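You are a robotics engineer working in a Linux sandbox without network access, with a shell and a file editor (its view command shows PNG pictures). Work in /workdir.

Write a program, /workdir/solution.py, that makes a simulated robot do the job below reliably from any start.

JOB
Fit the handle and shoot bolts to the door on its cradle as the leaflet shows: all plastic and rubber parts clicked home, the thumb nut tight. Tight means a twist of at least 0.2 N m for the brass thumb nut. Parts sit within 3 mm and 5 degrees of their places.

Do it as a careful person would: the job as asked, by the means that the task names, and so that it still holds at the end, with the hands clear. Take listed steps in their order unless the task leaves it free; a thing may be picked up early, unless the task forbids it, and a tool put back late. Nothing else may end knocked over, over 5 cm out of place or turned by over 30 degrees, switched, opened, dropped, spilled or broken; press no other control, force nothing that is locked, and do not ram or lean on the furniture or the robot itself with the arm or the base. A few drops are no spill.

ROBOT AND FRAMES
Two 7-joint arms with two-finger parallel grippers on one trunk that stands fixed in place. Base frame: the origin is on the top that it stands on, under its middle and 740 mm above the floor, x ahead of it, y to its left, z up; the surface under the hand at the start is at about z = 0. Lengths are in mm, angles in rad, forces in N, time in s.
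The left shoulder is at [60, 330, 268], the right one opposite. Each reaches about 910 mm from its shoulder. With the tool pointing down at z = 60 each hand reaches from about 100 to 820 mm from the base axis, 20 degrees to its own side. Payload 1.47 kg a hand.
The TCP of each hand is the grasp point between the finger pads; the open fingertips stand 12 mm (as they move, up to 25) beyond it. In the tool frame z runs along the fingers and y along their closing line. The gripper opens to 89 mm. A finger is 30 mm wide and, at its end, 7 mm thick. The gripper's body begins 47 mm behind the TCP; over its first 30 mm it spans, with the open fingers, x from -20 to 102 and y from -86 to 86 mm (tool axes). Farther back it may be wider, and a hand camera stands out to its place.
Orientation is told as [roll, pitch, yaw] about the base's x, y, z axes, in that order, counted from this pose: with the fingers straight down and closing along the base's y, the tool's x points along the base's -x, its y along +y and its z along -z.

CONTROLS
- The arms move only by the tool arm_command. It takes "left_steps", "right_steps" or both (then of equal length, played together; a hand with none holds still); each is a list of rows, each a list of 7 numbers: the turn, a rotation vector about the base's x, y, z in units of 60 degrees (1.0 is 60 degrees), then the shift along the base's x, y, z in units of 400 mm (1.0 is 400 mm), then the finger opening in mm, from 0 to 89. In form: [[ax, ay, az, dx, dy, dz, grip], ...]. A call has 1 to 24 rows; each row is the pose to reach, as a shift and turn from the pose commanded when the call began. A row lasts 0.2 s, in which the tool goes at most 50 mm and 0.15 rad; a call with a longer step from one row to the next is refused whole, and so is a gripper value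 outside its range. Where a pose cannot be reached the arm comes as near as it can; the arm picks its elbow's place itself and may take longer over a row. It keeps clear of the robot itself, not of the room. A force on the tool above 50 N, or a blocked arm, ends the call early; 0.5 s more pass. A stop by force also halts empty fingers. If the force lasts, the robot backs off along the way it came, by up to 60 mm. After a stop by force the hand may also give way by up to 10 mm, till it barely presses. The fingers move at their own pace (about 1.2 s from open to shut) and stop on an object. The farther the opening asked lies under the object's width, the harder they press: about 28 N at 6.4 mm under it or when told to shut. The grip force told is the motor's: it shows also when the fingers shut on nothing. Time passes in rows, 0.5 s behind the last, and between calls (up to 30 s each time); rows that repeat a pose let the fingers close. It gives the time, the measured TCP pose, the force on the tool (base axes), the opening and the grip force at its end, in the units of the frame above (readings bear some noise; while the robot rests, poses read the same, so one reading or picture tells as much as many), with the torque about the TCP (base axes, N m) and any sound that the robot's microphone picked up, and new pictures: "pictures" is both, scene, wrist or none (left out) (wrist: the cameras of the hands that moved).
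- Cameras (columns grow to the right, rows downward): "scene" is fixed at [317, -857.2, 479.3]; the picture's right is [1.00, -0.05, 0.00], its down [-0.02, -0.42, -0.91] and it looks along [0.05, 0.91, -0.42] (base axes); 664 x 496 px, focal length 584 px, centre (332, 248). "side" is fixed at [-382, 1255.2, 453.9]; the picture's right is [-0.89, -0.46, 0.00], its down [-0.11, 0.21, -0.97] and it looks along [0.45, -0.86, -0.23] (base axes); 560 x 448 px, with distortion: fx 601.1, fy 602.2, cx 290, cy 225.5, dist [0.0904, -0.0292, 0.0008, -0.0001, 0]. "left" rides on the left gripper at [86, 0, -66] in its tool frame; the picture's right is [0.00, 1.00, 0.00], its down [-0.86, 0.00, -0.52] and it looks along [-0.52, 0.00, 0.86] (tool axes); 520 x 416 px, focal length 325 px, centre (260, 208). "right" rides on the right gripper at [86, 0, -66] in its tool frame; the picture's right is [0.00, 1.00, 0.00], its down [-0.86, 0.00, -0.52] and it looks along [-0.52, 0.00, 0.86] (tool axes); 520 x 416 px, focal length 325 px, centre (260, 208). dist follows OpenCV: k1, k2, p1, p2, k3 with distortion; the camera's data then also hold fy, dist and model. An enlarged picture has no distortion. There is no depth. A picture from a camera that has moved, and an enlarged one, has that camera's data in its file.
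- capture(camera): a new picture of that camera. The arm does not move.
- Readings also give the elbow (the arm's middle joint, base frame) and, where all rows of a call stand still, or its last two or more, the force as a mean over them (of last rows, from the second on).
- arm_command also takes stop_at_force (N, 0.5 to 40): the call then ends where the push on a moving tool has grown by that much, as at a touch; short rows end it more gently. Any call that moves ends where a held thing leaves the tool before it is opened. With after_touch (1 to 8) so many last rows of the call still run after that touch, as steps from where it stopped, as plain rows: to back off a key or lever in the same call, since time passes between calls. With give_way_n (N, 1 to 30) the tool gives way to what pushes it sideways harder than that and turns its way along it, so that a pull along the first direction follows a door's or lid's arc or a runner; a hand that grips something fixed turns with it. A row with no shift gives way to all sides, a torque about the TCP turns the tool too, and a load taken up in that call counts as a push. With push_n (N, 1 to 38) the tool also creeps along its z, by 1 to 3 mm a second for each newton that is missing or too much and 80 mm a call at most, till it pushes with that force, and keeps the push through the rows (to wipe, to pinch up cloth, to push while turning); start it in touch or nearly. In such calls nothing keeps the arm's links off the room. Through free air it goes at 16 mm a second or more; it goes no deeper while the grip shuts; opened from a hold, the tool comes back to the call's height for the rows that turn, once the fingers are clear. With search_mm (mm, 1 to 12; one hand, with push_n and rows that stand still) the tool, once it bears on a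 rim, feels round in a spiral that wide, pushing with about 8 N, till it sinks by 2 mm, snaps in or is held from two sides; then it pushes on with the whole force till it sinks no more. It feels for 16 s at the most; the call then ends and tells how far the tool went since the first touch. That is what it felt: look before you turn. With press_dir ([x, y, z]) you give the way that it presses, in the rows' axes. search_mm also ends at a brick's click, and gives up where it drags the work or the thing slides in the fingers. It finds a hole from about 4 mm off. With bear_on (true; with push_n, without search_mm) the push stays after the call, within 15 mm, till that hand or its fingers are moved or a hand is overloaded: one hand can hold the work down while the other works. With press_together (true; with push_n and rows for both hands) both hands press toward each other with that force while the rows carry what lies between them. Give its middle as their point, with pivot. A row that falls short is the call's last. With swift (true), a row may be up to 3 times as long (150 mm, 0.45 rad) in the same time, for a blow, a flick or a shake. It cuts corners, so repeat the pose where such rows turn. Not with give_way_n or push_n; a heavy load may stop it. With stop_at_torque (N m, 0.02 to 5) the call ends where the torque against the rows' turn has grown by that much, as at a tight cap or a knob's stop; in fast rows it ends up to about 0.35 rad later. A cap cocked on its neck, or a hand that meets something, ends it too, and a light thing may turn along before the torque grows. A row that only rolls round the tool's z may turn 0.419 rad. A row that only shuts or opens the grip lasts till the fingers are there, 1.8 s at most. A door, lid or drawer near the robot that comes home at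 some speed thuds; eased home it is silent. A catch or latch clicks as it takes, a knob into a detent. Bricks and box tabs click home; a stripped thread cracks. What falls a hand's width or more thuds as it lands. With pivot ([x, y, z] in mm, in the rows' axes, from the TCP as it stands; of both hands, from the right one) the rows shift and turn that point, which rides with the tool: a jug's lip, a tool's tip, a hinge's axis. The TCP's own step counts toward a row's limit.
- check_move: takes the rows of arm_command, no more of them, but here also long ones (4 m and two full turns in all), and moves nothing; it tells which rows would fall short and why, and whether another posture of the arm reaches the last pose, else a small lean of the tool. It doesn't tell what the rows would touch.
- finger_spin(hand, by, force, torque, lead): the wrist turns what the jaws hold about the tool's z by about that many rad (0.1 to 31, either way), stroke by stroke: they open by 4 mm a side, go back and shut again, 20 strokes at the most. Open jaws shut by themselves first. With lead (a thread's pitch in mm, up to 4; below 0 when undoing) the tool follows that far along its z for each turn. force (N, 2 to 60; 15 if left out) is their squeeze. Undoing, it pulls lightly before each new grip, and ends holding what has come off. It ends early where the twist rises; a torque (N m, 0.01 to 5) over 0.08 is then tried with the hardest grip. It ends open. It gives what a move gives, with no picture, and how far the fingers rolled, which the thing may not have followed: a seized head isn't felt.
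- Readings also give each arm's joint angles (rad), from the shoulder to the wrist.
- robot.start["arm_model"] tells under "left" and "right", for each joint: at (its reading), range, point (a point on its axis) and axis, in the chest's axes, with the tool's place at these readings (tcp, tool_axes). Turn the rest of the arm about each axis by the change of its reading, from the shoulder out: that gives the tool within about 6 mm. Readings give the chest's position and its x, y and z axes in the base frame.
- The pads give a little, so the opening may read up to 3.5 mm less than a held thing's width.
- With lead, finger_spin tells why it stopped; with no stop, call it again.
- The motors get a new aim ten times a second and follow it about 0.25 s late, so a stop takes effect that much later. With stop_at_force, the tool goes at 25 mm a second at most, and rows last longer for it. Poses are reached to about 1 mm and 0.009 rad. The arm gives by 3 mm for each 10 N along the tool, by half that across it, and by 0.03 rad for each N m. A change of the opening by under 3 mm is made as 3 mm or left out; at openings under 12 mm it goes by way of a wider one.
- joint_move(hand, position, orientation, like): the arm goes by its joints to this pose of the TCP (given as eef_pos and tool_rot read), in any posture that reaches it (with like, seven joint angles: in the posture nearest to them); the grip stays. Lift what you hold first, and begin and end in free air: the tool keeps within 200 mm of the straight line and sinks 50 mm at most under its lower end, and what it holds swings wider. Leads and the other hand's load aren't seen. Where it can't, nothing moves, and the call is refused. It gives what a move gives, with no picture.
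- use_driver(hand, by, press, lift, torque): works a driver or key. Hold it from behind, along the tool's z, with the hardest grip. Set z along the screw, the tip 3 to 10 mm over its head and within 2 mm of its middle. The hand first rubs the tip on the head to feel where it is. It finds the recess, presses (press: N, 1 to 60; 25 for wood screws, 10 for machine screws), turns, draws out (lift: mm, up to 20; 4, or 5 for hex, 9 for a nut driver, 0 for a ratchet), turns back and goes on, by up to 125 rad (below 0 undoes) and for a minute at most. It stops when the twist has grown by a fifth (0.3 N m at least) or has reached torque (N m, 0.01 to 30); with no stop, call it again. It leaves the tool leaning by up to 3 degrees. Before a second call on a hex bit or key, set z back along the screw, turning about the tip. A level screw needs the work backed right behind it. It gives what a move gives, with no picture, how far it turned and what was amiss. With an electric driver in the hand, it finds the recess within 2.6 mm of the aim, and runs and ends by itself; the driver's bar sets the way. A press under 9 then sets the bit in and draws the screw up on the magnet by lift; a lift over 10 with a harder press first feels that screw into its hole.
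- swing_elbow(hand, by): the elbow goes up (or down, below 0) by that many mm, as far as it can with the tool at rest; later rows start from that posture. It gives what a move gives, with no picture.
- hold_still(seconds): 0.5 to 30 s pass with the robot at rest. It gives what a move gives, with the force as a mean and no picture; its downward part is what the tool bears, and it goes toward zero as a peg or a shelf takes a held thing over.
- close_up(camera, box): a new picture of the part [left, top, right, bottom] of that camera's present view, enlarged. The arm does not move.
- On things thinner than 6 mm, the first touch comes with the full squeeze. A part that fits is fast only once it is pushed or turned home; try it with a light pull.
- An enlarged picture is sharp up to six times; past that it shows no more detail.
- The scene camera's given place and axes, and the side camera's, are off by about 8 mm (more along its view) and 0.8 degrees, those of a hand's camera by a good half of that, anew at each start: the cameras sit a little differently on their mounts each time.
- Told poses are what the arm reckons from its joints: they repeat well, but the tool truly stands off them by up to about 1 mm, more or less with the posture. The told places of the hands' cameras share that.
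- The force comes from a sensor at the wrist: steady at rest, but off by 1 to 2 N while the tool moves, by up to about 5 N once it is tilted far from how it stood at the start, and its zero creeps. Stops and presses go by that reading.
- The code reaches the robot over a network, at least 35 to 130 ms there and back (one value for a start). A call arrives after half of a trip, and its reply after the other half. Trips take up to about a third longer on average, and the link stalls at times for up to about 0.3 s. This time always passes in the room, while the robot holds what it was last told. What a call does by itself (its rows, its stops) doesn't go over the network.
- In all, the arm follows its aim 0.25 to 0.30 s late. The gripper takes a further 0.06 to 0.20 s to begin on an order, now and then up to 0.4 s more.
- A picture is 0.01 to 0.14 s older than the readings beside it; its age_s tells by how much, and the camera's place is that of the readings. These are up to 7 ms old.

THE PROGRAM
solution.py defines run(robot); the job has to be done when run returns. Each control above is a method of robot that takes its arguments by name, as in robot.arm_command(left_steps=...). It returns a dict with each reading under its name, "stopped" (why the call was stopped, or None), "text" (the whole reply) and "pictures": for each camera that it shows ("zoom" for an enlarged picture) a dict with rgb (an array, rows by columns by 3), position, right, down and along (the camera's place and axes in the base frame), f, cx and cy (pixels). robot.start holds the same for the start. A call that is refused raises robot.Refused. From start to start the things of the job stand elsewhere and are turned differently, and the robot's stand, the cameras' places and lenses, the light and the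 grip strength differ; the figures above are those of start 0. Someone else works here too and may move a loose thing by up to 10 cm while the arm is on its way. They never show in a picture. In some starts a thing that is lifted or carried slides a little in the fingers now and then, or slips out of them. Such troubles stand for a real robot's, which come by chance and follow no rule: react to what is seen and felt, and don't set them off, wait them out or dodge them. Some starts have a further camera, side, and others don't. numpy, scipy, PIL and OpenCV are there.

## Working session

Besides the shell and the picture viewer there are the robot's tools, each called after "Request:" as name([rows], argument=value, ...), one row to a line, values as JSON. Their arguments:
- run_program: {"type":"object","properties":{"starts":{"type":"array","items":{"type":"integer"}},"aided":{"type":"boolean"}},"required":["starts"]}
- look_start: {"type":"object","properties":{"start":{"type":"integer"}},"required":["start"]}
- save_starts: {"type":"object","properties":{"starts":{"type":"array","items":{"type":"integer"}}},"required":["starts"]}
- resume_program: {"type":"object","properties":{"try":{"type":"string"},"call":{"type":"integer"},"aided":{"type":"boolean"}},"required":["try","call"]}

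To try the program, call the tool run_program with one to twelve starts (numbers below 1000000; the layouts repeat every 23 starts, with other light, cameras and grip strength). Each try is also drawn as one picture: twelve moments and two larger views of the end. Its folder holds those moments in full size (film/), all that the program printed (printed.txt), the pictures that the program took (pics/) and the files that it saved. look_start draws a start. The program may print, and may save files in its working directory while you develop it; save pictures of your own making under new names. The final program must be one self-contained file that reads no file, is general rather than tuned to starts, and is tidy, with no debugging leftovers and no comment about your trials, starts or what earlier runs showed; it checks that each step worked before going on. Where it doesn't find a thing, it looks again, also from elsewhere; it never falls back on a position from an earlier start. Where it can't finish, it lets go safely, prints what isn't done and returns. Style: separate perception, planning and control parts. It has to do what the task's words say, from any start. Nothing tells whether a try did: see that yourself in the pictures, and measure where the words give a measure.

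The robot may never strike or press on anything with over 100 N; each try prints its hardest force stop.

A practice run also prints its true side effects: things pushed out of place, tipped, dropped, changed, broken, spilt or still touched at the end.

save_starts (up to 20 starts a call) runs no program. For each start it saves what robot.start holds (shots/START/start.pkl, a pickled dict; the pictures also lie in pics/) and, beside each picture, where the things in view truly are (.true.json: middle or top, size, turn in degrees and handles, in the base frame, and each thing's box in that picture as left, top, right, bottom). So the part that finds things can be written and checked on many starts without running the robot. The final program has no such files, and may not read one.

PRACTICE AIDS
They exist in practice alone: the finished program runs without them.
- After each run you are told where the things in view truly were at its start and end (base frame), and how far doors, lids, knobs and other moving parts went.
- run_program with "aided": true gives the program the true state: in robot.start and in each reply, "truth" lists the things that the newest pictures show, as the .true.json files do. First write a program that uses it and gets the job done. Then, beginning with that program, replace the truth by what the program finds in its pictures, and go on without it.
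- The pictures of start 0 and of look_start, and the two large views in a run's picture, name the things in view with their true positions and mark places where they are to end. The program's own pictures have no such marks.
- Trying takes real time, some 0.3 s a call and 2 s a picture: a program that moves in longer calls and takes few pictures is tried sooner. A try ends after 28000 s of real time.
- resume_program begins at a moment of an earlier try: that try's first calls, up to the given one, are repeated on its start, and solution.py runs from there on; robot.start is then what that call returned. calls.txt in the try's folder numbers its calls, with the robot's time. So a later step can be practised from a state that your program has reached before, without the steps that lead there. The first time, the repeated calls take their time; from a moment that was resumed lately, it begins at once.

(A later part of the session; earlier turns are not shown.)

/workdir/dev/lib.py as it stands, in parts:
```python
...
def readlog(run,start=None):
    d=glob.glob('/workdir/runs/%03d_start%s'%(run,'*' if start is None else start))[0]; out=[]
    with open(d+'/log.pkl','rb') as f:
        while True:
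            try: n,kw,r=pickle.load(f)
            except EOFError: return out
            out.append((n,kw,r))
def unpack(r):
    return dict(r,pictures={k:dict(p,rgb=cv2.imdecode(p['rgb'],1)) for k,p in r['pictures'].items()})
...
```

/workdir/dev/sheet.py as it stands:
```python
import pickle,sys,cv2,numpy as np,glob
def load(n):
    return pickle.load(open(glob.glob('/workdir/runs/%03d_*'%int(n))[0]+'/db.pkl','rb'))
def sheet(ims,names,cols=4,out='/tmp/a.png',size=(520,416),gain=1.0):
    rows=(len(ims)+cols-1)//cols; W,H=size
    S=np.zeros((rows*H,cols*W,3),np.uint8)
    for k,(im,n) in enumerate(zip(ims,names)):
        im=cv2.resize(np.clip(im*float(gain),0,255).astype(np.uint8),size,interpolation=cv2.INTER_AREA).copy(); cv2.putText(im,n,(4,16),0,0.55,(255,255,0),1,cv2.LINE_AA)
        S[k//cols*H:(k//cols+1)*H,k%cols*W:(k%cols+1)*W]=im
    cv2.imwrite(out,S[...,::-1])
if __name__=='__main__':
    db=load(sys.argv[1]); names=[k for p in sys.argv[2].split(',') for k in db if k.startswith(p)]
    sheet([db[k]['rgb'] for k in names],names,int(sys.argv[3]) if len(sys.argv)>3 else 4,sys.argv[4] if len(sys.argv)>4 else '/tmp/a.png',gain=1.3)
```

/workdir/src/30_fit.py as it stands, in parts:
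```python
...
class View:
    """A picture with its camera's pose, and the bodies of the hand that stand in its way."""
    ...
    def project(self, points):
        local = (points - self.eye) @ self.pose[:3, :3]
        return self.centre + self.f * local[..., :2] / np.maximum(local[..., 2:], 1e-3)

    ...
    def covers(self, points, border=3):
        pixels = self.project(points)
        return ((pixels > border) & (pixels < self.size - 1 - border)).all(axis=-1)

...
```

Request:
run_program(starts=[66,67,68,76,77,78,79,80,81,82,83,84])

```text
start 66: the program ran to its end; ended at 1317 s after 733 calls; force stops 0; side effects: none; picture: runs/048_start66/film.png
truly, at the start (base frame, mm): door handle middle [555.0, 456.0, 43.0], turned 71.0 degrees; loft door panel middle [399.0, 107.0, 13.0], turned -90.0 degrees; bolt crank middle [279.0, 448.0, 8.0], turned -89.0 degrees; shoot bolt middle [271.0, 373.0, 19.0], turned -1.0 degrees; shoot bolt middle [270.0, 327.0, 19.0], turned -1.0 degrees; spindle washer middle [360.0, -186.0, 23.0], turned -90.0 degrees; spindle bush middle [187.0, -401.0, 7.0], turned -153.0 degrees; push-on clip middle [18.0, -204.0, 6.0], turned -174.0 degrees; door buffer middle [519.0, -253.0, 8.0], turned -161.0 degrees; push-on clip middle [61.0, -190.0, 6.0], turned -91.0 degrees; door buffer middle [258.0, -341.0, 12.0], turned -109.0 degrees; bolt guide middle [374.0, -111.0, 7.0], turned -110.0 degrees; bolt guide middle [587.0, -194.0, 7.0], turned -36.0 degrees; bolt guide middle [467.0, -212.0, 7.0], turned 77.0 degrees; bolt guide middle [96.0, 98.0, 7.0], turned -28.0 degrees; brass thumb nut middle [110.0, -127.0, 7.0], turned 77.0 degrees
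truly, at the end (base frame, mm): door handle middle [210.0, 43.0, 55.0], turned -90.0 degrees; loft door panel middle [229.0, 75.0, 65.0], turned -90.0 degrees; bolt crank middle [210.0, 75.0, 74.0], turned -90.0 degrees; shoot bolt middle [190.0, 170.0, 72.0], turned 90.0 degrees; shoot bolt middle [230.0, -19.0, 72.0], turned -90.0 degrees; spindle washer middle [210.0, 75.0, 83.0], turned -76.0 degrees; spindle bush middle [210.0, 75.0, 59.0], turned 162.0 degrees; push-on clip middle [230.0, 75.0, 80.0], turned 155.0 degrees; door buffer middle [271.0, -75.0, 69.0], turned -54.0 degrees; push-on clip middle [190.0, 75.0, 80.0], turned -133.0 degrees; door buffer middle [270.0, 225.0, 69.0], turned -91.0 degrees; bolt guide middle [190.0, 145.0, 73.0], turned 91.0 degrees; bolt guide middle [230.0, -65.0, 73.0], turned 90.0 degrees; bolt guide middle [230.0, 5.0, 73.0], turned -90.0 degrees; bolt guide middle [189.0, 215.0, 73.0], turned 90.0 degrees; brass thumb nut middle [210.0, 75.0, 91.0], turned 29.0 degrees

END calls 733 sim 1316.5 real 1548 cpu 163

start 67: the program ran to its end; ended at 1626 s after 901 calls; force stops 0; side effects: none; picture: runs/048_start67/film.png
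truly, at the start (base frame, mm): door handle middle [600.0, 68.0, 43.0], turned 168.0 degrees; loft door panel middle [445.0, -172.0, 13.0], turned -91.0 degrees; bolt crank middle [144.0, 9.0, 8.0], turned -178.0 degrees; shoot bolt middle [325.0, 111.0, 19.0], turned -6.0 degrees; shoot bolt middle [320.0, 65.0, 19.0], turned -6.0 degrees; spindle washer middle [410.0, -436.0, 23.0], turned -90.0 degrees; spindle bush middle [250.0, -636.0, 7.0], turned 139.0 degrees; push-on clip middle [158.0, -411.0, 6.0], turned 127.0 degrees; door buffer middle [150.0, -575.0, 8.0], turned 138.0 degrees; push-on clip middle [480.0, -392.0, 6.0], turned -174.0 degrees; door buffer middle [199.0, -637.0, 8.0], turned 0.0 degrees; bolt guide middle [505.0, -519.0, 7.0], turned -6.0 degrees; bolt guide middle [169.0, -310.0, 7.0], turned -26.0 degrees; bolt guide middle [497.0, -454.0, 7.0], turned 90.0 degrees; bolt guide middle [105.0, -519.0, 7.0], turned -22.0 degrees; brass thumb nut middle [365.0, -644.0, 7.0], turned 154.0 degrees
truly, at the end (base frame, mm): door handle middle [260.0, -206.0, 55.0], turned -90.0 degrees; loft door panel middle [279.0, -174.0, 65.0], turned -90.0 degrees; bolt crank middle [144.0, 9.0, 8.0], turned -178.0 degrees; shoot bolt middle [325.0, 111.0, 19.0], turned -6.0 degrees; shoot bolt middle [320.0, 65.0, 19.0], turned -6.0 degrees; spindle washer middle [410.0, -436.0, 23.0], turned -87.0 degrees; spindle bush middle [250.0, -636.0, 7.0], turned 139.0 degrees; push-on clip middle [158.0, -411.0, 6.0], turned 127.0 degrees; door buffer middle [150.0, -575.0, 8.0], turned 138.0 degrees; push-on clip middle [480.0, -392.0, 6.0], turned -174.0 degrees; door buffer middle [199.0, -637.0, 8.0], turned 0.0 degrees; bolt guide middle [505.0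, -519.0, 7.0], turned -6.0 degrees; bolt guide middle [112.0, -113.0, 7.0], turned -90.0 degrees; bolt guide middle [497.0, -454.0, 7.0], turned 90.0 degrees; bolt guide middle [105.0, -519.0, 7.0], turned -22.0 degrees; brass thumb nut middle [365.0, -644.0, 7.0], turned 154.0 degrees

END calls 901 sim 1626.1 real 2174 cpu 810

start 68: the program ran to its end; ended at 1159 s after 614 calls; force stops 0; side effects: none; picture: runs/048_start68/film.png
truly, at the start (base frame, mm): door handle middle [584.0, 332.0, 43.0], turned 97.0 degrees; loft door panel middle [435.0, 48.0, 13.0], turned -90.0 degrees; bolt crank middle [318.0, 400.0, 8.0], turned -61.0 degrees; shoot bolt middle [292.0, 326.0, 19.0], turned 1.0 degrees; shoot bolt middle [293.0, 280.0, 19.0], turned 1.0 degrees; spindle washer middle [410.0, -236.0, 23.0], turned -90.0 degrees; spindle bush middle [515.0, -309.0, 7.0], turned -55.0 degrees; push-on clip middle [216.0, 0.0, 18.0], turned -82.0 degrees; door buffer middle [280.0, -422.0, 8.0], turned 109.0 degrees; push-on clip middle [434.0, -177.0, 6.0], turned 123.0 degrees; door buffer middle [212.0, -442.0, 8.0], turned 10.0 degrees; bolt guide middle [512.0, -378.0, 7.0], turned 127.0 degrees; bolt guide middle [168.0, -426.0, 7.0], turned -9.0 degrees; bolt guide middle [153.0, -96.0, 7.0], turned -107.0 degrees; bolt guide middle [501.0, -243.0, 7.0], turned -92.0 degrees; brass thumb nut middle [276.0, -227.0, 21.0], turned -155.0 degrees
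truly, at the end (base frame, mm): door handle middle [260.0, -6.0, 55.0], turned -90.0 degrees; loft door panel middle [279.0, 25.0, 65.0], turned -90.0 degrees; bolt crank middle [260.0, 25.0, 74.0], turned -90.0 degrees; shoot bolt middle [240.0, 120.0, 72.0], turned 90.0 degrees; shoot bolt middle [280.0, -69.0, 72.0], turned -90.0 degrees; spindle washer middle [260.0, 25.0, 83.0], turned 45.0 degrees; spindle bush middle [260.0, 25.0, 59.0], turned -56.0 degrees; push-on clip middle [240.0, 25.0, 80.0], turned -107.0 degrees; door buffer middle [321.0, 175.0, 69.0], turned -150.0 degrees; push-on clip middle [280.0, 25.0, 80.0], turned 122.0 degrees; door buffer middle [321.0, -125.0, 69.0], turned -78.0 degrees; bolt guide middle [280.0, -115.0, 73.0], turned -90.0 degrees; bolt guide middle [240.0, 165.0, 73.0], turned -89.0 degrees; bolt guide middle [280.0, -45.0, 73.0], turned -90.0 degrees; bolt guide middle [240.0, 95.0, 73.0], turned 91.0 degrees; brass thumb nut middle [260.0, 25.0, 91.0], turned -172.0 degrees

END calls 614 sim 1159.2 real 1377 cpu 134

start 76: the program ran to its end; ended at 1400 s after 799 calls; force stops 0; side effects: none; picture: runs/048_start76/film.png
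truly, at the start (base frame, mm): door handle middle [503.0, 552.0, 43.0], turned 94.0 degrees; loft door panel middle [444.0, 142.0, 13.0], turned -89.0 degrees; bolt crank middle [608.0, 404.0, 8.0], turned -130.0 degrees; shoot bolt middle [334.0, 446.0, 19.0], turned 17.0 degrees; shoot bolt middle [347.0, 402.0, 19.0], turned 17.0 degrees; spindle washer middle [410.0, -136.0, 23.0], turned -90.0 degrees; spindle bush middle [266.0, -297.0, 7.0], turned 130.0 degrees; push-on clip middle [195.0, -297.0, 6.0], turned -156.0 degrees; door buffer middle [243.0, -362.0, 8.0], turned -139.0 degrees; push-on clip middle [478.0, -141.0, 6.0], turned 36.0 degrees; door buffer middle [244.0, -88.0, 12.0], turned 90.0 degrees; bolt guide middle [521.0, -193.0, 7.0], turned 112.0 degrees; bolt guide middle [411.0, -318.0, 7.0], turned -63.0 degrees; bolt guide middle [357.0, -119.0, 17.0], turned -13.0 degrees; bolt guide middle [100.0, -213.0, 7.0], turned -169.0 degrees; brass thumb nut middle [309.0, -246.0, 21.0], turned -122.0 degrees
truly, at the end (base frame, mm): door handle middle [260.0, 94.0, 55.0], turned -90.0 degrees; loft door panel middle [279.0, 125.0, 65.0], turned -90.0 degrees; bolt crank middle [260.0, 125.0, 74.0], turned -91.0 degrees; shoot bolt middle [240.0, 220.0, 72.0], turned 90.0 degrees; shoot bolt middle [280.0, 30.0, 72.0], turned -90.0 degrees; spindle washer middle [260.0, 126.0, 83.0], turned -121.0 degrees; spindle bush middle [260.0, 125.0, 60.0], turned 123.0 degrees; push-on clip middle [240.0, 126.0, 80.0], turned -170.0 degrees; door buffer middle [321.0, -25.0, 69.0], turned 20.0 degrees; push-on clip middle [280.0, 125.0, 80.0], turned -46.0 degrees; door buffer middle [322.0, 275.0, 69.0], turned 12.0 degrees; bolt guide middle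 [241.0, 265.0, 73.0], turned -90.0 degrees; bolt guide middle [240.0, 195.0, 73.0], turned -91.0 degrees; bolt guide middle [280.0, 55.0, 73.0], turned -91.0 degrees; bolt guide middle [280.0, -15.0, 73.0], turned 90.0 degrees; brass thumb nut middle [260.0, 125.0, 91.0], turned 176.0 degrees

END calls 799 sim 1400.2 real 1651 cpu 178

start 77: the program ran to its end; ended at 2085 s after 1225 calls; force stops 0; side effects: none; picture: runs/048_start77/film.png
truly, at the start (base frame, mm): door handle middle [640.0, -65.0, 43.0], turned 100.0 degrees; loft door panel middle [453.0, -408.0, 13.0], turned -87.0 degrees; bolt crank middle [428.0, -25.0, 8.0], turned 10.0 degrees; shoot bolt middle [189.0, -77.0, 19.0], turned -3.0 degrees; shoot bolt middle [186.0, -123.0, 19.0], turned -3.0 degrees; spindle washer middle [410.0, -636.0, 23.0], turned -90.0 degrees; spindle bush middle [65.0, -691.0, 7.0], turned -51.0 degrees; push-on clip middle [233.0, -345.0, 18.0], turned -66.0 degrees; door buffer middle [123.0, -454.0, 8.0], turned 8.0 degrees; push-on clip middle [253.0, -407.0, 18.0], turned -56.0 degrees; door buffer middle [162.0, -585.0, 8.0], turned -92.0 degrees; bolt guide middle [430.0, -820.0, 7.0], turned -83.0 degrees; bolt guide middle [69.0, -749.0, 7.0], turned -72.0 degrees; bolt guide middle [155.0, -852.0, 7.0], turned 2.0 degrees; bolt guide middle [520.0, -704.0, 7.0], turned 152.0 degrees; brass thumb nut middle [380.0, -706.0, 21.0], turned -141.0 degrees
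truly, at the end (base frame, mm): door handle middle [260.0, -406.0, 55.0], turned -91.0 degrees; loft door panel middle [279.0, -374.0, 65.0], turned -90.0 degrees; bolt crank middle [261.0, -375.0, 74.0], turned -96.0 degrees; shoot bolt middle [242.0, -278.0, 72.0], turned 90.0 degrees; shoot bolt middle [139.0, -308.0, 9.0], turned 135.0 degrees; spindle washer middle [410.0, -636.0, 23.0], turned -90.0 degrees; spindle bush middle [260.0, -374.0, 60.0], turned -16.0 degrees; push-on clip middle [450.0, -137.0, 6.0], turned -94.0 degrees; door buffer middle [123.0, -454.0, 8.0], turned 8.0 degrees; push-on clip middle [521.0, -76.0, 6.0], turned 34.0 degrees; door buffer middle [162.0, -585.0, 8.0], turned -92.0 degrees; bolt guide middle [430.0, -820.0, 7.0], turned -83.0 degrees; bolt guide middle [69.0, -749.0, 7.0], turned -72.0 degrees; bolt guide middle [155.0, -852.0, 7.0], turned 2.0 degrees; bolt guide middle [520.0, -704.0, 7.0], turned 152.0 degrees; brass thumb nut middle [380.0, -706.0, 21.0], turned -141.0 degrees

END calls 1225 sim 2084.6 real 2241 cpu 534

start 78: the program ran to its end; ended at 1000 s after 656 calls; force stops 0; side effects: none; picture: runs/048_start78/film.png
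truly, at the start (base frame, mm): door handle middle [448.0, 216.0, 43.0], turned -102.0 degrees; loft door panel middle [451.0, -93.0, 13.0], turned -87.0 degrees; bolt crank middle [109.0, 185.0, 8.0], turned 111.0 degrees; shoot bolt middle [298.0, 219.0, 19.0], turned -7.0 degrees; shoot bolt middle [293.0, 173.0, 19.0], turned -7.0 degrees; spindle washer middle [358.0, -329.0, 23.0], turned -93.0 degrees; spindle bush middle [201.0, -545.0, 7.0], turned -77.0 degrees; push-on clip middle [130.0, -116.0, 6.0], turned 93.0 degrees; door buffer middle [317.0, -525.0, 8.0], turned 67.0 degrees; push-on clip middle [267.0, -390.0, 20.0], turned 84.0 degrees; door buffer middle [383.0, -570.0, 8.0], turned 65.0 degrees; bolt guide middle [542.0, -478.0, 7.0], turned -100.0 degrees; bolt guide middle [597.0, -307.0, 7.0], turned 46.0 degrees; bolt guide middle [151.0, -235.0, 7.0], turned -43.0 degrees; bolt guide middle [510.0, -345.0, 7.0], turned -138.0 degrees; brass thumb nut middle [476.0, -478.0, 7.0], turned -2.0 degrees
truly, at the end (base frame, mm): door handle middle [260.0, -107.0, 55.0], turned -90.0 degrees; loft door panel middle [279.0, -75.0, 65.0], turned -90.0 degrees; bolt crank middle [260.0, -75.0, 74.0], turned 88.0 degrees; shoot bolt middle [241.0, 20.0, 72.0], turned 90.0 degrees; shoot bolt middle [279.0, -170.0, 72.0], turned -90.0 degrees; spindle washer middle [448.0, -231.0, 2.0], turned -93.0 degrees; spindle bush middle [260.0, -75.0, 60.0], turned -63.0 degrees; push-on clip middle [240.0, -74.0, 80.0], turned 62.0 degrees; door buffer middle [317.0, -525.0, 8.0], turned 67.0 degrees; push-on clip middle [298.0, -325.0, 10.0], turned 101.0 degrees; door buffer middle [383.0, -570.0, 8.0], turned 65.0 degrees; bolt guide middle [542.0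, -478.0, 7.0], turned -100.0 degrees; bolt guide middle [597.0, -307.0, 7.0], turned 46.0 degrees; bolt guide middle [136.0, -212.0, 7.0], turned -53.0 degrees; bolt guide middle [510.0, -345.0, 7.0], turned -138.0 degrees; brass thumb nut middle [476.0, -478.0, 7.0], turned -2.0 degrees

END calls 656 sim 1000.0 real 1251 cpu 283

start 79: the program ran to its end; ended at 1259 s after 782 calls; force stops 0; side effects: none; picture: runs/048_start79/film.png
truly, at the start (base frame, mm): door handle middle [522.0, 44.0, 43.0], turned 85.0 degrees; loft door panel middle [455.0, -333.0, 13.0], turned -89.0 degrees; bolt crank middle [86.0, -60.0, 8.0], turned 0.0 degrees; shoot bolt middle [325.0, -28.0, 19.0], turned 1.0 degrees; shoot bolt middle [326.0, -74.0, 19.0], turned 1.0 degrees; spindle washer middle [410.0, -636.0, 23.0], turned -90.0 degrees; spindle bush middle [303.0, -877.0, 7.0], turned -67.0 degrees; push-on clip middle [171.0, -545.0, 6.0], turned 90.0 degrees; door buffer middle [491.0, -739.0, 8.0], turned 30.0 degrees; push-on clip middle [465.0, -558.0, 6.0], turned 161.0 degrees; door buffer middle [63.0, -727.0, 8.0], turned 142.0 degrees; bolt guide middle [589.0, -651.0, 7.0], turned -156.0 degrees; bolt guide middle [246.0, -587.0, 10.0], turned 82.0 degrees; bolt guide middle [129.0, -811.0, 7.0], turned 143.0 degrees; bolt guide middle [72.0, -490.0, 7.0], turned -134.0 degrees; brass thumb nut middle [92.0, -665.0, 7.0], turned 151.0 degrees
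truly, at the end (base frame, mm): door handle middle [260.0, -406.0, 55.0], turned -90.0 degrees; loft door panel middle [279.0, -374.0, 65.0], turned -90.0 degrees; bolt crank middle [261.0, -374.0, 74.0], turned -91.0 degrees; shoot bolt middle [241.0, -280.0, 72.0], turned 90.0 degrees; shoot bolt middle [281.0, -469.0, 72.0], turned -90.0 degrees; spindle washer middle [261.0, -374.0, 83.0], turned -1.0 degrees; spindle bush middle [261.0, -374.0, 59.0], turned -39.0 degrees; push-on clip middle [281.0, -375.0, 80.0], turned -106.0 degrees; door buffer middle [322.0, -524.0, 69.0], turned 20.0 degrees; push-on clip middle [241.0, -374.0, 80.0], turned 100.0 degrees; door buffer middle [321.0, -224.0, 69.0], turned -5.0 degrees; bolt guide middle [281.0, -444.0, 73.0], turned -90.0 degrees; bolt guide middle [281.0, -514.0, 73.0], turned 90.0 degrees; bolt guide middle [240.0, -235.0, 73.0], turned -90.0 degrees; bolt guide middle [241.0, -305.0, 73.0], turned -90.0 degrees; brass thumb nut middle [260.0, -375.0, 91.0], turned 179.0 degrees

END calls 782 sim 1258.9 real 1464 cpu 170

start 80: the program ran to its end; ended at 2938 s after 1443 calls; force stops 0; side effects: none; picture: runs/048_start80/film.png
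truly, at the start (base frame, mm): door handle middle [568.0, 248.0, 43.0], turned 175.0 degrees; loft door panel middle [456.0, -44.0, 13.0], turned -88.0 degrees; bolt crank middle [236.0, 306.0, 8.0], turned 117.0 degrees; shoot bolt middle [185.0, 228.0, 19.0], turned 0.0 degrees; shoot bolt middle [185.0, 182.0, 19.0], turned 0.0 degrees; spindle washer middle [397.0, -326.0, 23.0], turned -92.0 degrees; spindle bush middle [493.0, -382.0, 7.0], turned -30.0 degrees; push-on clip middle [330.0, -70.0, 18.0], turned -24.0 degrees; door buffer middle [404.0, -497.0, 8.0], turned 149.0 degrees; push-on clip middle [205.0, -200.0, 18.0], turned -118.0 degrees; door buffer middle [312.0, -557.0, 8.0], turned 6.0 degrees; bolt guide middle [366.0, -548.0, 7.0], turned 86.0 degrees; bolt guide middle [175.0, -153.0, 7.0], turned 159.0 degrees; bolt guide middle [97.0, -459.0, 7.0], turned -48.0 degrees; bolt guide middle [507.0, -323.0, 7.0], turned 107.0 degrees; brass thumb nut middle [196.0, -535.0, 7.0], turned 160.0 degrees
truly, at the end (base frame, mm): door handle middle [260.0, -106.0, 55.0], turned -90.0 degrees; loft door panel middle [279.0, -74.0, 65.0], turned -90.0 degrees; bolt crank middle [260.0, -75.0, 74.0], turned 90.0 degrees; shoot bolt middle [402.0, -95.0, 2.0], turned -75.0 degrees; shoot bolt middle [240.0, 20.0, 72.0], turned 90.0 degrees; spindle washer middle [260.0, -75.0, 83.0], turned -66.0 degrees; spindle bush middle [260.0, -74.0, 60.0], turned -26.0 degrees; push-on clip middle [497.0, -151.0, 7.0], turned -103.0 degrees; door buffer middle [321.0, -224.0, 69.0], turned -44.0 degrees; push-on clip middle [240.0, -75.0, 80.0], turned -13.0 degrees; door buffer middle [320.0, 76.0, 69.0], turned 178.0 degrees; bolt guide middle [280.0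, -214.0, 73.0], turned 90.0 degrees; bolt guide middle [280.0, -144.0, 73.0], turned -90.0 degrees; bolt guide middle [240.0, -4.0, 73.0], turned -89.0 degrees; bolt guide middle [240.0, 66.0, 73.0], turned -90.0 degrees; brass thumb nut middle [260.0, -75.0, 91.0], turned -110.0 degrees

END calls 1443 sim 2938.4 real 3662 cpu 532

start 81: the program ran to its end; ended at 1251 s after 714 calls; force stops 0; side effects: none; picture: runs/048_start81/film.png
truly, at the start (base frame, mm): door handle middle [502.0, 519.0, 43.0], turned 61.0 degrees; loft door panel middle [454.0, 125.0, 13.0], turned -90.0 degrees; bolt crank middle [507.0, 388.0, 8.0], turned 58.0 degrees; shoot bolt middle [329.0, 464.0, 19.0], turned -2.0 degrees; shoot bolt middle [327.0, 418.0, 19.0], turned -2.0 degrees; spindle washer middle [410.0, -136.0, 23.0], turned -90.0 degrees; spindle bush middle [484.0, -199.0, 7.0], turned -140.0 degrees; push-on clip middle [320.0, -298.0, 6.0], turned 130.0 degrees; door buffer middle [495.0, -119.0, 8.0], turned 77.0 degrees; push-on clip middle [336.0, 74.0, 18.0], turned 72.0 degrees; door buffer middle [121.0, -20.0, 8.0], turned 64.0 degrees; bolt guide middle [114.0, 64.0, 7.0], turned 22.0 degrees; bolt guide middle [127.0, -89.0, 7.0], turned -64.0 degrees; bolt guide middle [121.0, -223.0, 7.0], turned -116.0 degrees; bolt guide middle [154.0, 114.0, 7.0], turned -81.0 degrees; brass thumb nut middle [343.0, -205.0, 21.0], turned 76.0 degrees
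truly, at the end (base frame, mm): door handle middle [260.0, 94.0, 55.0], turned -90.0 degrees; loft door panel middle [279.0, 126.0, 65.0], turned -90.0 degrees; bolt crank middle [260.0, 126.0, 74.0], turned -90.0 degrees; shoot bolt middle [240.0, 220.0, 72.0], turned 90.0 degrees; shoot bolt middle [280.0, 31.0, 72.0], turned -90.0 degrees; spindle washer middle [260.0, 125.0, 83.0], turned -1.0 degrees; spindle bush middle [260.0, 126.0, 60.0], turned -78.0 degrees; push-on clip middle [280.0, 126.0, 80.0], turned -141.0 degrees; door buffer middle [321.0, 276.0, 69.0], turned -150.0 degrees; push-on clip middle [240.0, 126.0, 80.0], turned -20.0 degrees; door buffer middle [321.0, -24.0, 69.0], turned -18.0 degrees; bolt guide middle [240.0, 196.0, 73.0], turned -90.0 degrees; bolt guide middle [240.0, 266.0, 73.0], turned -90.0 degrees; bolt guide middle [280.0, 56.0, 73.0], turned -90.0 degrees; bolt guide middle [280.0, -14.0, 73.0], turned -90.0 degrees; brass thumb nut middle [260.0, 125.0, 91.0], turned 138.0 degrees

END calls 714 sim 1251.0 real 1439 cpu 162

start 82: the program ran to its end; ended at 1152 s after 648 calls; force stops 0; side effects: none; picture: runs/048_start82/film.png
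truly, at the start (base frame, mm): door handle middle [468.0, 129.0, 43.0], turned 117.0 degrees; loft door panel middle [447.0, -173.0, 13.0], turned -87.0 degrees; bolt crank middle [96.0, -146.0, 8.0], turned 153.0 degrees; shoot bolt middle [298.0, 176.0, 19.0], turned -6.0 degrees; shoot bolt middle [294.0, 130.0, 19.0], turned -6.0 degrees; spindle washer middle [410.0, -436.0, 23.0], turned -90.0 degrees; spindle bush middle [475.0, -389.0, 7.0], turned 74.0 degrees; push-on clip middle [156.0, -236.0, 7.0], turned -120.0 degrees; door buffer middle [118.0, -586.0, 8.0], turned -11.0 degrees; push-on clip middle [260.0, -605.0, 6.0], turned -93.0 degrees; door buffer middle [525.0, -462.0, 8.0], turned 164.0 degrees; bolt guide middle [63.0, -504.0, 7.0], turned 86.0 degrees; bolt guide middle [319.0, -639.0, 7.0], turned -136.0 degrees; bolt guide middle [551.0, -548.0, 7.0], turned 29.0 degrees; bolt guide middle [597.0, -409.0, 7.0], turned 97.0 degrees; brass thumb nut middle [259.0, -478.0, 21.0], turned -86.0 degrees
truly, at the end (base frame, mm): door handle middle [260.0, -206.0, 55.0], turned -90.0 degrees; loft door panel middle [279.0, -174.0, 65.0], turned -90.0 degrees; bolt crank middle [260.0, -174.0, 74.0], turned 91.0 degrees; shoot bolt middle [280.0, -268.0, 72.0], turned -90.0 degrees; shoot bolt middle [240.0, -80.0, 72.0], turned 90.0 degrees; spindle washer middle [260.0, -174.0, 83.0], turned 45.0 degrees; spindle bush middle [260.0, -174.0, 60.0], turned 61.0 degrees; push-on clip middle [240.0, -175.0, 80.0], turned -28.0 degrees; door buffer middle [321.0, -324.0, 69.0], turned 151.0 degrees; push-on clip middle [280.0, -174.0, 80.0], turned 12.0 degrees; door buffer middle [321.0, -24.0, 69.0], turned 166.0 degrees; bolt guide middle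 [280.0, -244.0, 73.0], turned 90.0 degrees; bolt guide middle [240.0, -104.0, 73.0], turned 90.0 degrees; bolt guide middle [280.0, -314.0, 73.0], turned -91.0 degrees; bolt guide middle [240.0, -34.0, 73.0], turned 90.0 degrees; brass thumb nut middle [260.0, -175.0, 91.0], turned -89.0 degrees

END calls 648 sim 1151.6 real 1350 cpu 144

start 83: the program ran to its end; ended at 1422 s after 824 calls; force stops 0; side effects: none; picture: runs/048_start83/film.png
truly, at the start (base frame, mm): door handle middle [552.0, 318.0, 43.0], turned 47.0 degrees; loft door panel middle [452.0, 65.0, 13.0], turned -88.0 degrees; bolt crank middle [253.0, 402.0, 8.0], turned -78.0 degrees; shoot bolt middle [335.0, 334.0, 19.0], turned 3.0 degrees; shoot bolt middle [337.0, 288.0, 19.0], turned 3.0 degrees; spindle washer middle [400.0, -217.0, 23.0], turned -90.0 degrees; spindle bush middle [300.0, -409.0, 7.0], turned 174.0 degrees; push-on clip middle [204.0, -323.0, 20.0], turned -125.0 degrees; door buffer middle [503.0, -421.0, 8.0], turned 30.0 degrees; push-on clip middle [467.0, -252.0, 6.0], turned -145.0 degrees; door buffer middle [59.0, -57.0, 8.0], turned -3.0 degrees; bolt guide middle [120.0, -58.0, 7.0], turned 177.0 degrees; bolt guide middle [128.0, -117.0, 7.0], turned 63.0 degrees; bolt guide middle [207.0, -422.0, 7.0], turned -66.0 degrees; bolt guide middle [567.0, -325.0, 7.0], turned -72.0 degrees; brass thumb nut middle [321.0, -290.0, 21.0], turned 114.0 degrees
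truly, at the end (base frame, mm): door handle middle [260.0, -6.0, 55.0], turned -90.0 degrees; loft door panel middle [279.0, 26.0, 65.0], turned -90.0 degrees; bolt crank middle [260.0, 26.0, 74.0], turned -89.0 degrees; shoot bolt middle [280.0, -68.0, 72.0], turned -90.0 degrees; shoot bolt middle [240.0, 119.0, 72.0], turned 90.0 degrees; spindle bush middle [260.0, 26.0, 60.0], turned 145.0 degrees; push-on clip middle [280.0, 26.0, 80.0], turned -112.0 degrees; door buffer middle [322.0, -124.0, 69.0], turned 81.0 degrees; push-on clip middle [240.0, 25.0, 80.0], turned 138.0 degrees; door buffer middle [321.0, 176.0, 69.0], turned 167.0 degrees; bolt guide middle [281.0, -114.0, 73.0], turned -90.0 degrees; bolt guide middle [280.0, -44.0, 73.0], turned -89.0 degrees; bolt guide middle [240.0, 166.0, 73.0], turned -90.0 degrees; bolt guide middle [240.0, 96.0, 73.0], turned 90.0 degrees; brass thumb nut middle [260.0, 25.0, 91.0], turned 43.0 degrees; locker partition middle [373.0, -770.0, 76.0], turned 0.0 degrees

END calls 824 sim 1422.2 real 1606 cpu 216

start 84: the program ran to its end; ended at 1364 s after 786 calls; force stops 0; side effects: none; picture: runs/048_start84/film.png
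truly, at the start (base frame, mm): door handle middle [256.0, 488.0, 43.0], turned 16.0 degrees; loft door panel middle [449.0, 114.0, 13.0], turned -91.0 degrees; bolt crank middle [481.0, 565.0, 8.0], turned -2.0 degrees; shoot bolt middle [349.0, 415.0, 19.0], turned -3.0 degrees; shoot bolt middle [347.0, 369.0, 19.0], turned -3.0 degrees; spindle washer middle [410.0, -136.0, 23.0], turned -90.0 degrees; spindle bush middle [168.0, -58.0, 7.0], turned -64.0 degrees; push-on clip middle [603.0, -114.0, 6.0], turned -105.0 degrees; door buffer middle [159.0, 118.0, 8.0], turned -1.0 degrees; push-on clip middle [239.0, -26.0, 18.0], turned -37.0 degrees; door buffer middle [507.0, -328.0, 8.0], turned 40.0 degrees; bolt guide middle [104.0, 67.0, 7.0], turned -99.0 degrees; bolt guide middle [164.0, 64.0, 7.0], turned -154.0 degrees; bolt guide middle [85.0, -2.0, 7.0], turned -153.0 degrees; bolt guide middle [114.0, -225.0, 7.0], turned -143.0 degrees; brass thumb nut middle [350.0, -315.0, 7.0], turned 42.0 degrees
truly, at the end (base frame, mm): door handle middle [260.0, 94.0, 55.0], turned -90.0 degrees; loft door panel middle [279.0, 126.0, 65.0], turned -90.0 degrees; bolt crank middle [260.0, 126.0, 74.0], turned -91.0 degrees; shoot bolt middle [240.0, 220.0, 72.0], turned 90.0 degrees; shoot bolt middle [281.0, 31.0, 72.0], turned -90.0 degrees; spindle washer middle [260.0, 126.0, 83.0], turned -16.0 degrees; spindle bush middle [260.0, 125.0, 60.0], turned -50.0 degrees; push-on clip middle [280.0, 125.0, 80.0], turned -31.0 degrees; door buffer middle [322.0, -24.0, 69.0], turned 74.0 degrees; push-on clip middle [240.0, 126.0, 80.0], turned 54.0 degrees; door buffer middle [320.0, 276.0, 69.0], turned -153.0 degrees; bolt guide middle [239.0, 265.0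, 73.0], turned -90.0 degrees; bolt guide middle [281.0, -14.0, 73.0], turned -89.0 degrees; bolt guide middle [280.0, 56.0, 73.0], turned -90.0 degrees; bolt guide middle [240.0, 195.0, 73.0], turned -90.0 degrees; brass thumb nut middle [260.0, 125.0, 91.0], turned 12.0 degrees

END calls 786 sim 1364.0 real 1587 cpu 195
```

```bash
cd /workdir; python dev/v.py 48 67 250 620 0 | cut -c1-220 | head -50
```

```text
#145 t251.5 arm_c  l 442.0,7.8,114.6 -0.005,0.002,-0.016 F0.8,-0.1,-0.5 g0.0/23 r 443.5,-350.2,117.4 0.002,-0.175,3.124 F-0.3,0.4,-0.4 g0.0/12 STOP 4 (left hand): the held thing left the tool
254 the door slipped or met something on its way
272   < inspect False 2.1s
281   < inspect False 21.0s
  < journey (inf None None) 0.1s
345 == make_room handle@[404.6 -410.7 -12.1 y-170.3 t144.6] (B[260.5 -172.6 12.0 y-90.1 t0.0])
359   < inspect False 22.3s
  < journey (inf None None) 0.1s
424 == make_room handle@[388.1 -416.5 8.4 y179.6 t169.3] (B[260.5 -172.6 12.0 y-90.1 t0.0])
438   < inspect False 20.6s
  < journey (inf None None) 0.1s
471 == make_room handle@[431.9 -508.4 17.6 y89.8 t157.5] (B[260.5 -172.6 12.0 y-90.1 t0.0])
  < journey (inf None None) 0.1s
486 == make_room handle@[432.3 -424.4 17.7 y-90.3 t157.5] (B[260.5 -172.6 12.0 y-90.1 t0.0])
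  < journey (inf None None) 0.1s
486   < shove (right [423.9 -458.3 47.3 y-0.0 t180.0] [20.0, 0.0, 0.0] True) 6.7s
517   < inspect False 21.7s
  < journey (inf None None) 0.1s
586 == make_room handle@[301.2 -413.6 -0.2 y-8.9 t147.6] (B[260.5 -172.6 12.0 y-90.1 t0.0])
598   < inspect False 26.0s
```

```bash
cd /workdir && python dev/v.py 48 67 240 346 1 | cut -c1-260 | head -40; python dev/v.py 48 67 620 9999 0 | cut -c1-120 | grep -v "journey (inf\|inspect False" | tail -8
```

```text
  > fit Fit([438.9 -170.9 -0.0 y-1.1 t0.1] s0.81 n264) f072
  > fit Fit([441.6 -171.3 -0.0 y-0.9 t0.1] s0.80 n272) f073
#145 t251.5 arm_c  l 442.0,7.8,114.6 -0.005,0.002,-0.016 F0.8,-0.1,-0.5 g0.0/23 r 443.5,-350.2,117.4 0.002,-0.175,3.124 F-0.3,0.4,-0.4 g0.0/12 STOP 4 (left hand): the held thing left the tool
254 the door slipped or met something on its way
  > find_door Fit([440.9 -182.3 -0.1 y-0.2 t0.1] s0.83 n621) f074
  > best_fit Fit([440.8 -182.3 -0.1 y-0.2 t0.1] s0.83 n620) f075
262 == clear_cradle
  scan 2.3s: bolt 0.69 [320,66,19] t0; bolt 0.69 [326,111,19] t0; guide 1.00 [112,-112,7] t90; guide 0.70 [504,-519,7] t90; guide 0.76 [103,-517,7] t90; guide 0.69 [497,-453,7] t90; clip 0.73 [157,-410,6] t0; clip 0.75 [481,-392,6] t0; thumb nut 0.83 [365,-643
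266 == inspect buffer@[217.6 -8.2 19.9 y88.5 t90.0]
  > pose_from_one Fit([203.8 6.2 28.2 y-169.2 t135.0] s0.36 n104) f076 share (0.07) misfit 32.6
  > pose_from_two Fit([213.3 -0.5 22.8 y87.7 t143.2] s0.43 n82) f077 f078 share (0.07 0.04) misfit 15.7
  scan 0.7s: bolt 0.69 [320,66,19] t0; bolt 0.69 [326,111,19] t0; guide 1.00 [112,-112,7] t90; guide 0.70 [504,-519,7] t90; guide 0.76 [103,-517,7] t90; guide 0.69 [497,-453,7] t90; clip 0.73 [157,-410,6] t0; clip 0.75 [481,-392,6] t0; thumb nut 0.83 [365,-643
272   < inspect False 2.1s
272 == fit_parts handle (B[260.5 -172.6 12.0 y-90.1 t0.0])
272 == inspect handle@[259.5 -173.4 12.0 y-90.1 t0.0]
  > pose_from_one Fit([258.4 -173.8 21.0 y-90.0 t0.1] s0.54 n381) f079 share (0.46) misfit 9.1
  > pose_from_two Fit([260.8 -173.2 12.9 y-90.6 t0.4] s0.62 n729) f080 f081 share (0.21 0.09) misfit 8.6
  scan 10.6s: bolt 0.69 [320,66,19] t0; bolt 0.69 [326,111,19] t0; guide 1.00 [112,-112,7] t90; guide 0.70 [504,-519,7] t90; guide 0.76 [103,-517,7] t90; guide 0.69 [497,-453,7] t90; clip 0.73 [157,-410,6] t0; clip 0.75 [481,-392,6] t0; thumb nut 0.83 [365,-64
281   < inspect False 21.0s
  scan 1.7s: bolt 0.69 [320,66,19] t0; bolt 0.69 [326,111,19] t0; guide 1.00 [112,-112,7] t90; guide 0.70 [504,-519,7] t90; guide 0.76 [103,-517,7] t90; guide 0.69 [497,-453,7] t90; clip 0.73 [157,-410,6] t0; clip 0.75 [481,-392,6] t0; thumb nut 0.83 [365,-643
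  scan 1.7s: bolt 0.69 [320,66,19] t0; bolt 0.69 [326,111,19] t0; guide 1.00 [112,-112,7] t90; guide 0.70 [504,-519,7] t90; guide 0.76 [103,-517,7] t90; guide 0.69 [497,-453,7] t90; clip 0.73 [157,-410,6] t0; clip 0.75 [481,-392,6] t0; thumb nut 0.83 [365,-643
  scan 1.2s: bolt 0.69 [320,66,19] t0; bolt 0.69 [326,111,19] t0; guide 1.00 [112,-112,7] t90; guide 0.70 [504,-519,7] t90; guide 0.76 [103,-517,7] t90; guide 0.69 [497,-453,7] t90; clip 0.73 [157,-410,6] t0; clip 0.75 [481,-392,6] t0; thumb nut 0.83 [365,-643
  scan 1.5s: bolt 0.69 [320,66,19] t0; bolt 0.69 [326,111,19] t0; guide 1.00 [112,-112,7] t90; guide 0.70 [504,-519,7] t90; guide 0.76 [103,-517,7] t90; guide 0.69 [497,-453,7] t90; clip 0.73 [157,-410,6] t0; clip 0.75 [481,-392,6] t0; thumb nut 0.83 [365,-643
  scan 11.3s: bolt 0.69 [320,66,19] t0; bolt 0.69 [326,111,19] t0; guide 1.00 [112,-112,7] t90; guide 0.70 [504,-519,7] t90; guide 0.76 [103,-517,7] t90; guide 0.69 [497,-453,7] t90; clip 0.73 [157,-410,6] t0; clip 0.75 [481,-392,6] t0; thumb nut 0.83 [365,-64
326 == inspect handle@[397.3 -397.0 61.2 y-176.1 t152.5]
  > pose_from_one Fit([426.0 -407.5 22.8 y179.8 t78.0] s0.21 n453) f082 share (0.14) misfit 82.4
  > pose_from_two Fit([404.6 -410.7 -12.1 y-170.3 t144.6] s0.55 n211) f083 f084 share (0.21 0.49) misfit 97.6
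  < journey (inf None None) 0.1s
345 == make_room handle@[404.6 -410.7 -12.1 y-170.3 t144.6] (B[260.5 -172.6 12.0 y-90.1 t0.0])
345 == inspect handle@[404.6 -410.7 -12.1 y-170.3 t144.6]
1123   < shove False 1.2s
1123 no way was found to take the handle
1297 done: lay the door on the cradle
  < journey (9.56 Grip(r [334.4 -398.3 41.7 y89.8 t125.4] w26/33 room15.0 hold[-0.0, -11.4, 7.7]) Grip(r [262.0 -176.1 9
1320 == recover right
1322 the bush is not where it was seen
1614 no bush was found
1626 NOT DONE: click the bush home; put the crank on the spindle; put the shoot bolts on their pins; click the clips hom
```

```bash
cd /workdir && python dev/v.py 48 67 1296 1345 1 | cut -c1-200 | head -20; python dev/v.py 48 67 0 240 1 | grep "share" | cut -c1-160 | head -14
```

```text
  > find_door Fit([277.1 -179.9 2.2 y-3.0 t0.2] s0.15 n656) f172
  > best_fit Fit([275.4 -173.2 51.8 y-0.3 t0.3] s0.81 n662) f173
1297 done: lay the door on the cradle
1297 == fit_parts bush (B[259.5 -173.6 58.0 y-0.1 t0.0]) 
  scan 0.6s: bolt 0.69 [320,66,19] t0; bolt 0.69 [326,111,19] t0; guide 1.00 [112,-112,7] t90; guide 0.70 [504,-519,7] t90; guide 0.76 [103,-517,7] t90; guide 0.69 [497,-453,7] t90; clip 0.73 [157,-41
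  scan 0.6s: bolt 0.69 [320,66,19] t0; bolt 0.69 [326,111,19] t0; guide 1.00 [112,-112,7] t90; guide 0.70 [504,-519,7] t90; guide 0.76 [103,-517,7] t90; guide 0.69 [497,-453,7] t90; clip 0.73 [157,-41
1307 == inspect bush@[338.0 -364.5 65.7 y-179.6 t90.4]
  > pose_from_one Fit([327.0 -370.5 24.8 y0.8 t90.0] s0.48 n21) f174 share (0.90) misfit 66.8
  > pose_from_two Fit([333.9 -366.7 35.4 y-179.2 t72.6] s0.69 n104) f175 f176 share (0.95 0.00) misfit 39.4
  < journey (9.56 Grip(r [334.4 -398.3 41.7 y89.8 t125.4] w26/33 room15.0 hold[-0.0, -11.4, 7.7]) Grip(r [262.0 -176.1 92.6 y134.9 t162.0] w26/35 room6.2 hold[0.0, -11.4, 7.7] -> [259.5 -173.6 60.5 y4
  > fit Fit([334.2 -365.3 35.4 y1.0 t72.6] s0.12 n138) f177 share (0.27) misfit 1.5
1320 == recover right
1322 the bush is not where it was seen
1322 == inspect bush@[333.9 -366.7 35.4 y-179.2 t72.6]
  > pose_from_one Fit([333.9 -366.4 35.4 y179.7 t72.6] s0.71 n103) f178 share (0.84) misfit 0.5
  > pose_from_two Fit([317.8 -374.0 22.1 y179.7 t67.8] s0.40 n226) f179 f180 share (0.00 0.94) misfit 22.6
  scan 3.4s: bolt 0.69 [320,66,19] t0; bolt 0.69 [326,111,19] t0; guide 1.00 [112,-112,7] t90; guide 0.70 [504,-519,7] t90; guide 0.76 [103,-517,7] t90; guide 0.69 [497,-453,7] t90; clip 0.73 [157,-41
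1327   < inspect False 4.8s
  scan 0.6s: bolt 0.69 [320,66,19] t0; bolt 0.69 [326,111,19] t0; guide 1.00 [112,-112,7] t90; guide 0.70 [504,-519,7] t90; guide 0.76 [103,-517,7] t90; guide 0.69 [497,-453,7] t90; clip 0.73 [157,-41
  scan 0.6s: bolt 0.69 [320,66,19] t0; bolt 0.69 [326,111,19] t0; guide 1.00 [112,-112,7] t90; guide 0.70 [504,-519,7] t90; guide 0.76 [103,-517,7] t90; guide 0.69 [497,-453,7] t90; clip 0.73 [157,-41
  > pose_from_one Fit([387.1 -356.9 38.8 y-3.5 t90.0] s0.28 n239) f052 share (0.14) misfit 49.8
  > pose_from_two Fit([380.5 -355.6 11.9 y-172.9 t39.9] s0.41 n319) f053 f054 share (0.11 0.80) misfit 11.7
  > pose_from_one Fit([630.0 61.7 0.0 y167.5 t0.3] s0.68 n376) f055 share (0.89) misfit 3.0
  > fit Fit([630.5 61.1 -0.0 y167.1 t0.3] s0.66 n402) f056 share (0.68) misfit 1.0
  > pose_in_hand Fit([260.3 -171.8 40.7 y-90.9 t0.4] s0.69 n341) f057 share (0.48) misfit 5.7
  > pose_in_hand Fit([260.8 -171.6 47.7 y-90.0 t0.4] s0.70 n317) f058 share (0.54) misfit 1.0
  > fit Fit([260.1 -173.6 12.1 y-90.5 t0.4] s0.75 n372) f060 share (0.87) misfit 2.2
  > pose_from_one Fit([260.0 -173.7 12.0 y-90.4 t0.2] s0.78 n297) f061 share (0.80) misfit 0.3
  > pose_from_two Fit([260.0 -174.4 12.2 y-90.5 t0.8] s0.70 n563) f062 f063 share (0.75 0.80) misfit 1.3
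  > pose_from_one Fit([166.0 -307.6 7.0 y-116.6 t90.4] s0.54 n231) f066 share (1.00) misfit 0.8
  > fit Fit([166.0 -307.7 7.0 y63.1 t90.3] s0.78 n211) f067 share (1.00) misfit 0.2
  > pose_in_hand Fit([111.1 -107.4 32.4 y-0.4 t90.1] s0.71 n200) f068 share (1.00) misfit 1.8
  > fit Fit([112.2 -109.5 7.1 y-0.5 t89.9] s0.76 n209) f069 share (1.00) misfit 0.6
```

```bash
cd /workdir/dev && export PYTHONPATH=.:$PYTHONPATH && cat > /tmp/c7.py <<'EOF'
from lib import *
log=readlog(48,67)
# overview tiles that show the bush
out=[]
for i,(n,kw,r) in enumerate(log):
    if n=='close_up':
        p=r['pictures']['zoom']; v=View(dict(p,rgb=np.zeros((416,520,3))),kw['camera'])
        P=np.array([250,-636,7.]); u=v.project(P)
        if v.covers(P,25):
            im=unpack(r)['pictures']['zoom']['rgb']; x,y=u.astype(int); c=cv2.copyMakeBorder(im,50,50,50,50,0)[y:y+100,x:x+100]
            out.append((i,cv2.resize(c,(200,200),interpolation=cv2.INTER_CUBIC)))
print([i for i,_ in out])
row=np.hstack([c for _,c in out[:6]])
fs=[cv2.imread(glob.glob('/workdir/runs/048_start67/f%03d*'%n)[0])[...,::-1] for n in (62,80,81)]
top=np.hstack([cv2.resize(f,(400,320)) for f in fs])
row=cv2.copyMakeBorder(row,0,0,0,1200-row.shape[1],0)
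cv2.imwrite('/tmp/a.png',np.vstack([top,row])[...,::-1])
EOF
python /tmp/c7.py
```

```text
[27, 31, 63, 186, 226, 284, 296, 325, 345, 379, 418, 430, 471, 485, 490, 512, 525, 580, 645, 663, 674, 802, 809, 830, 837, 868, 887]
```

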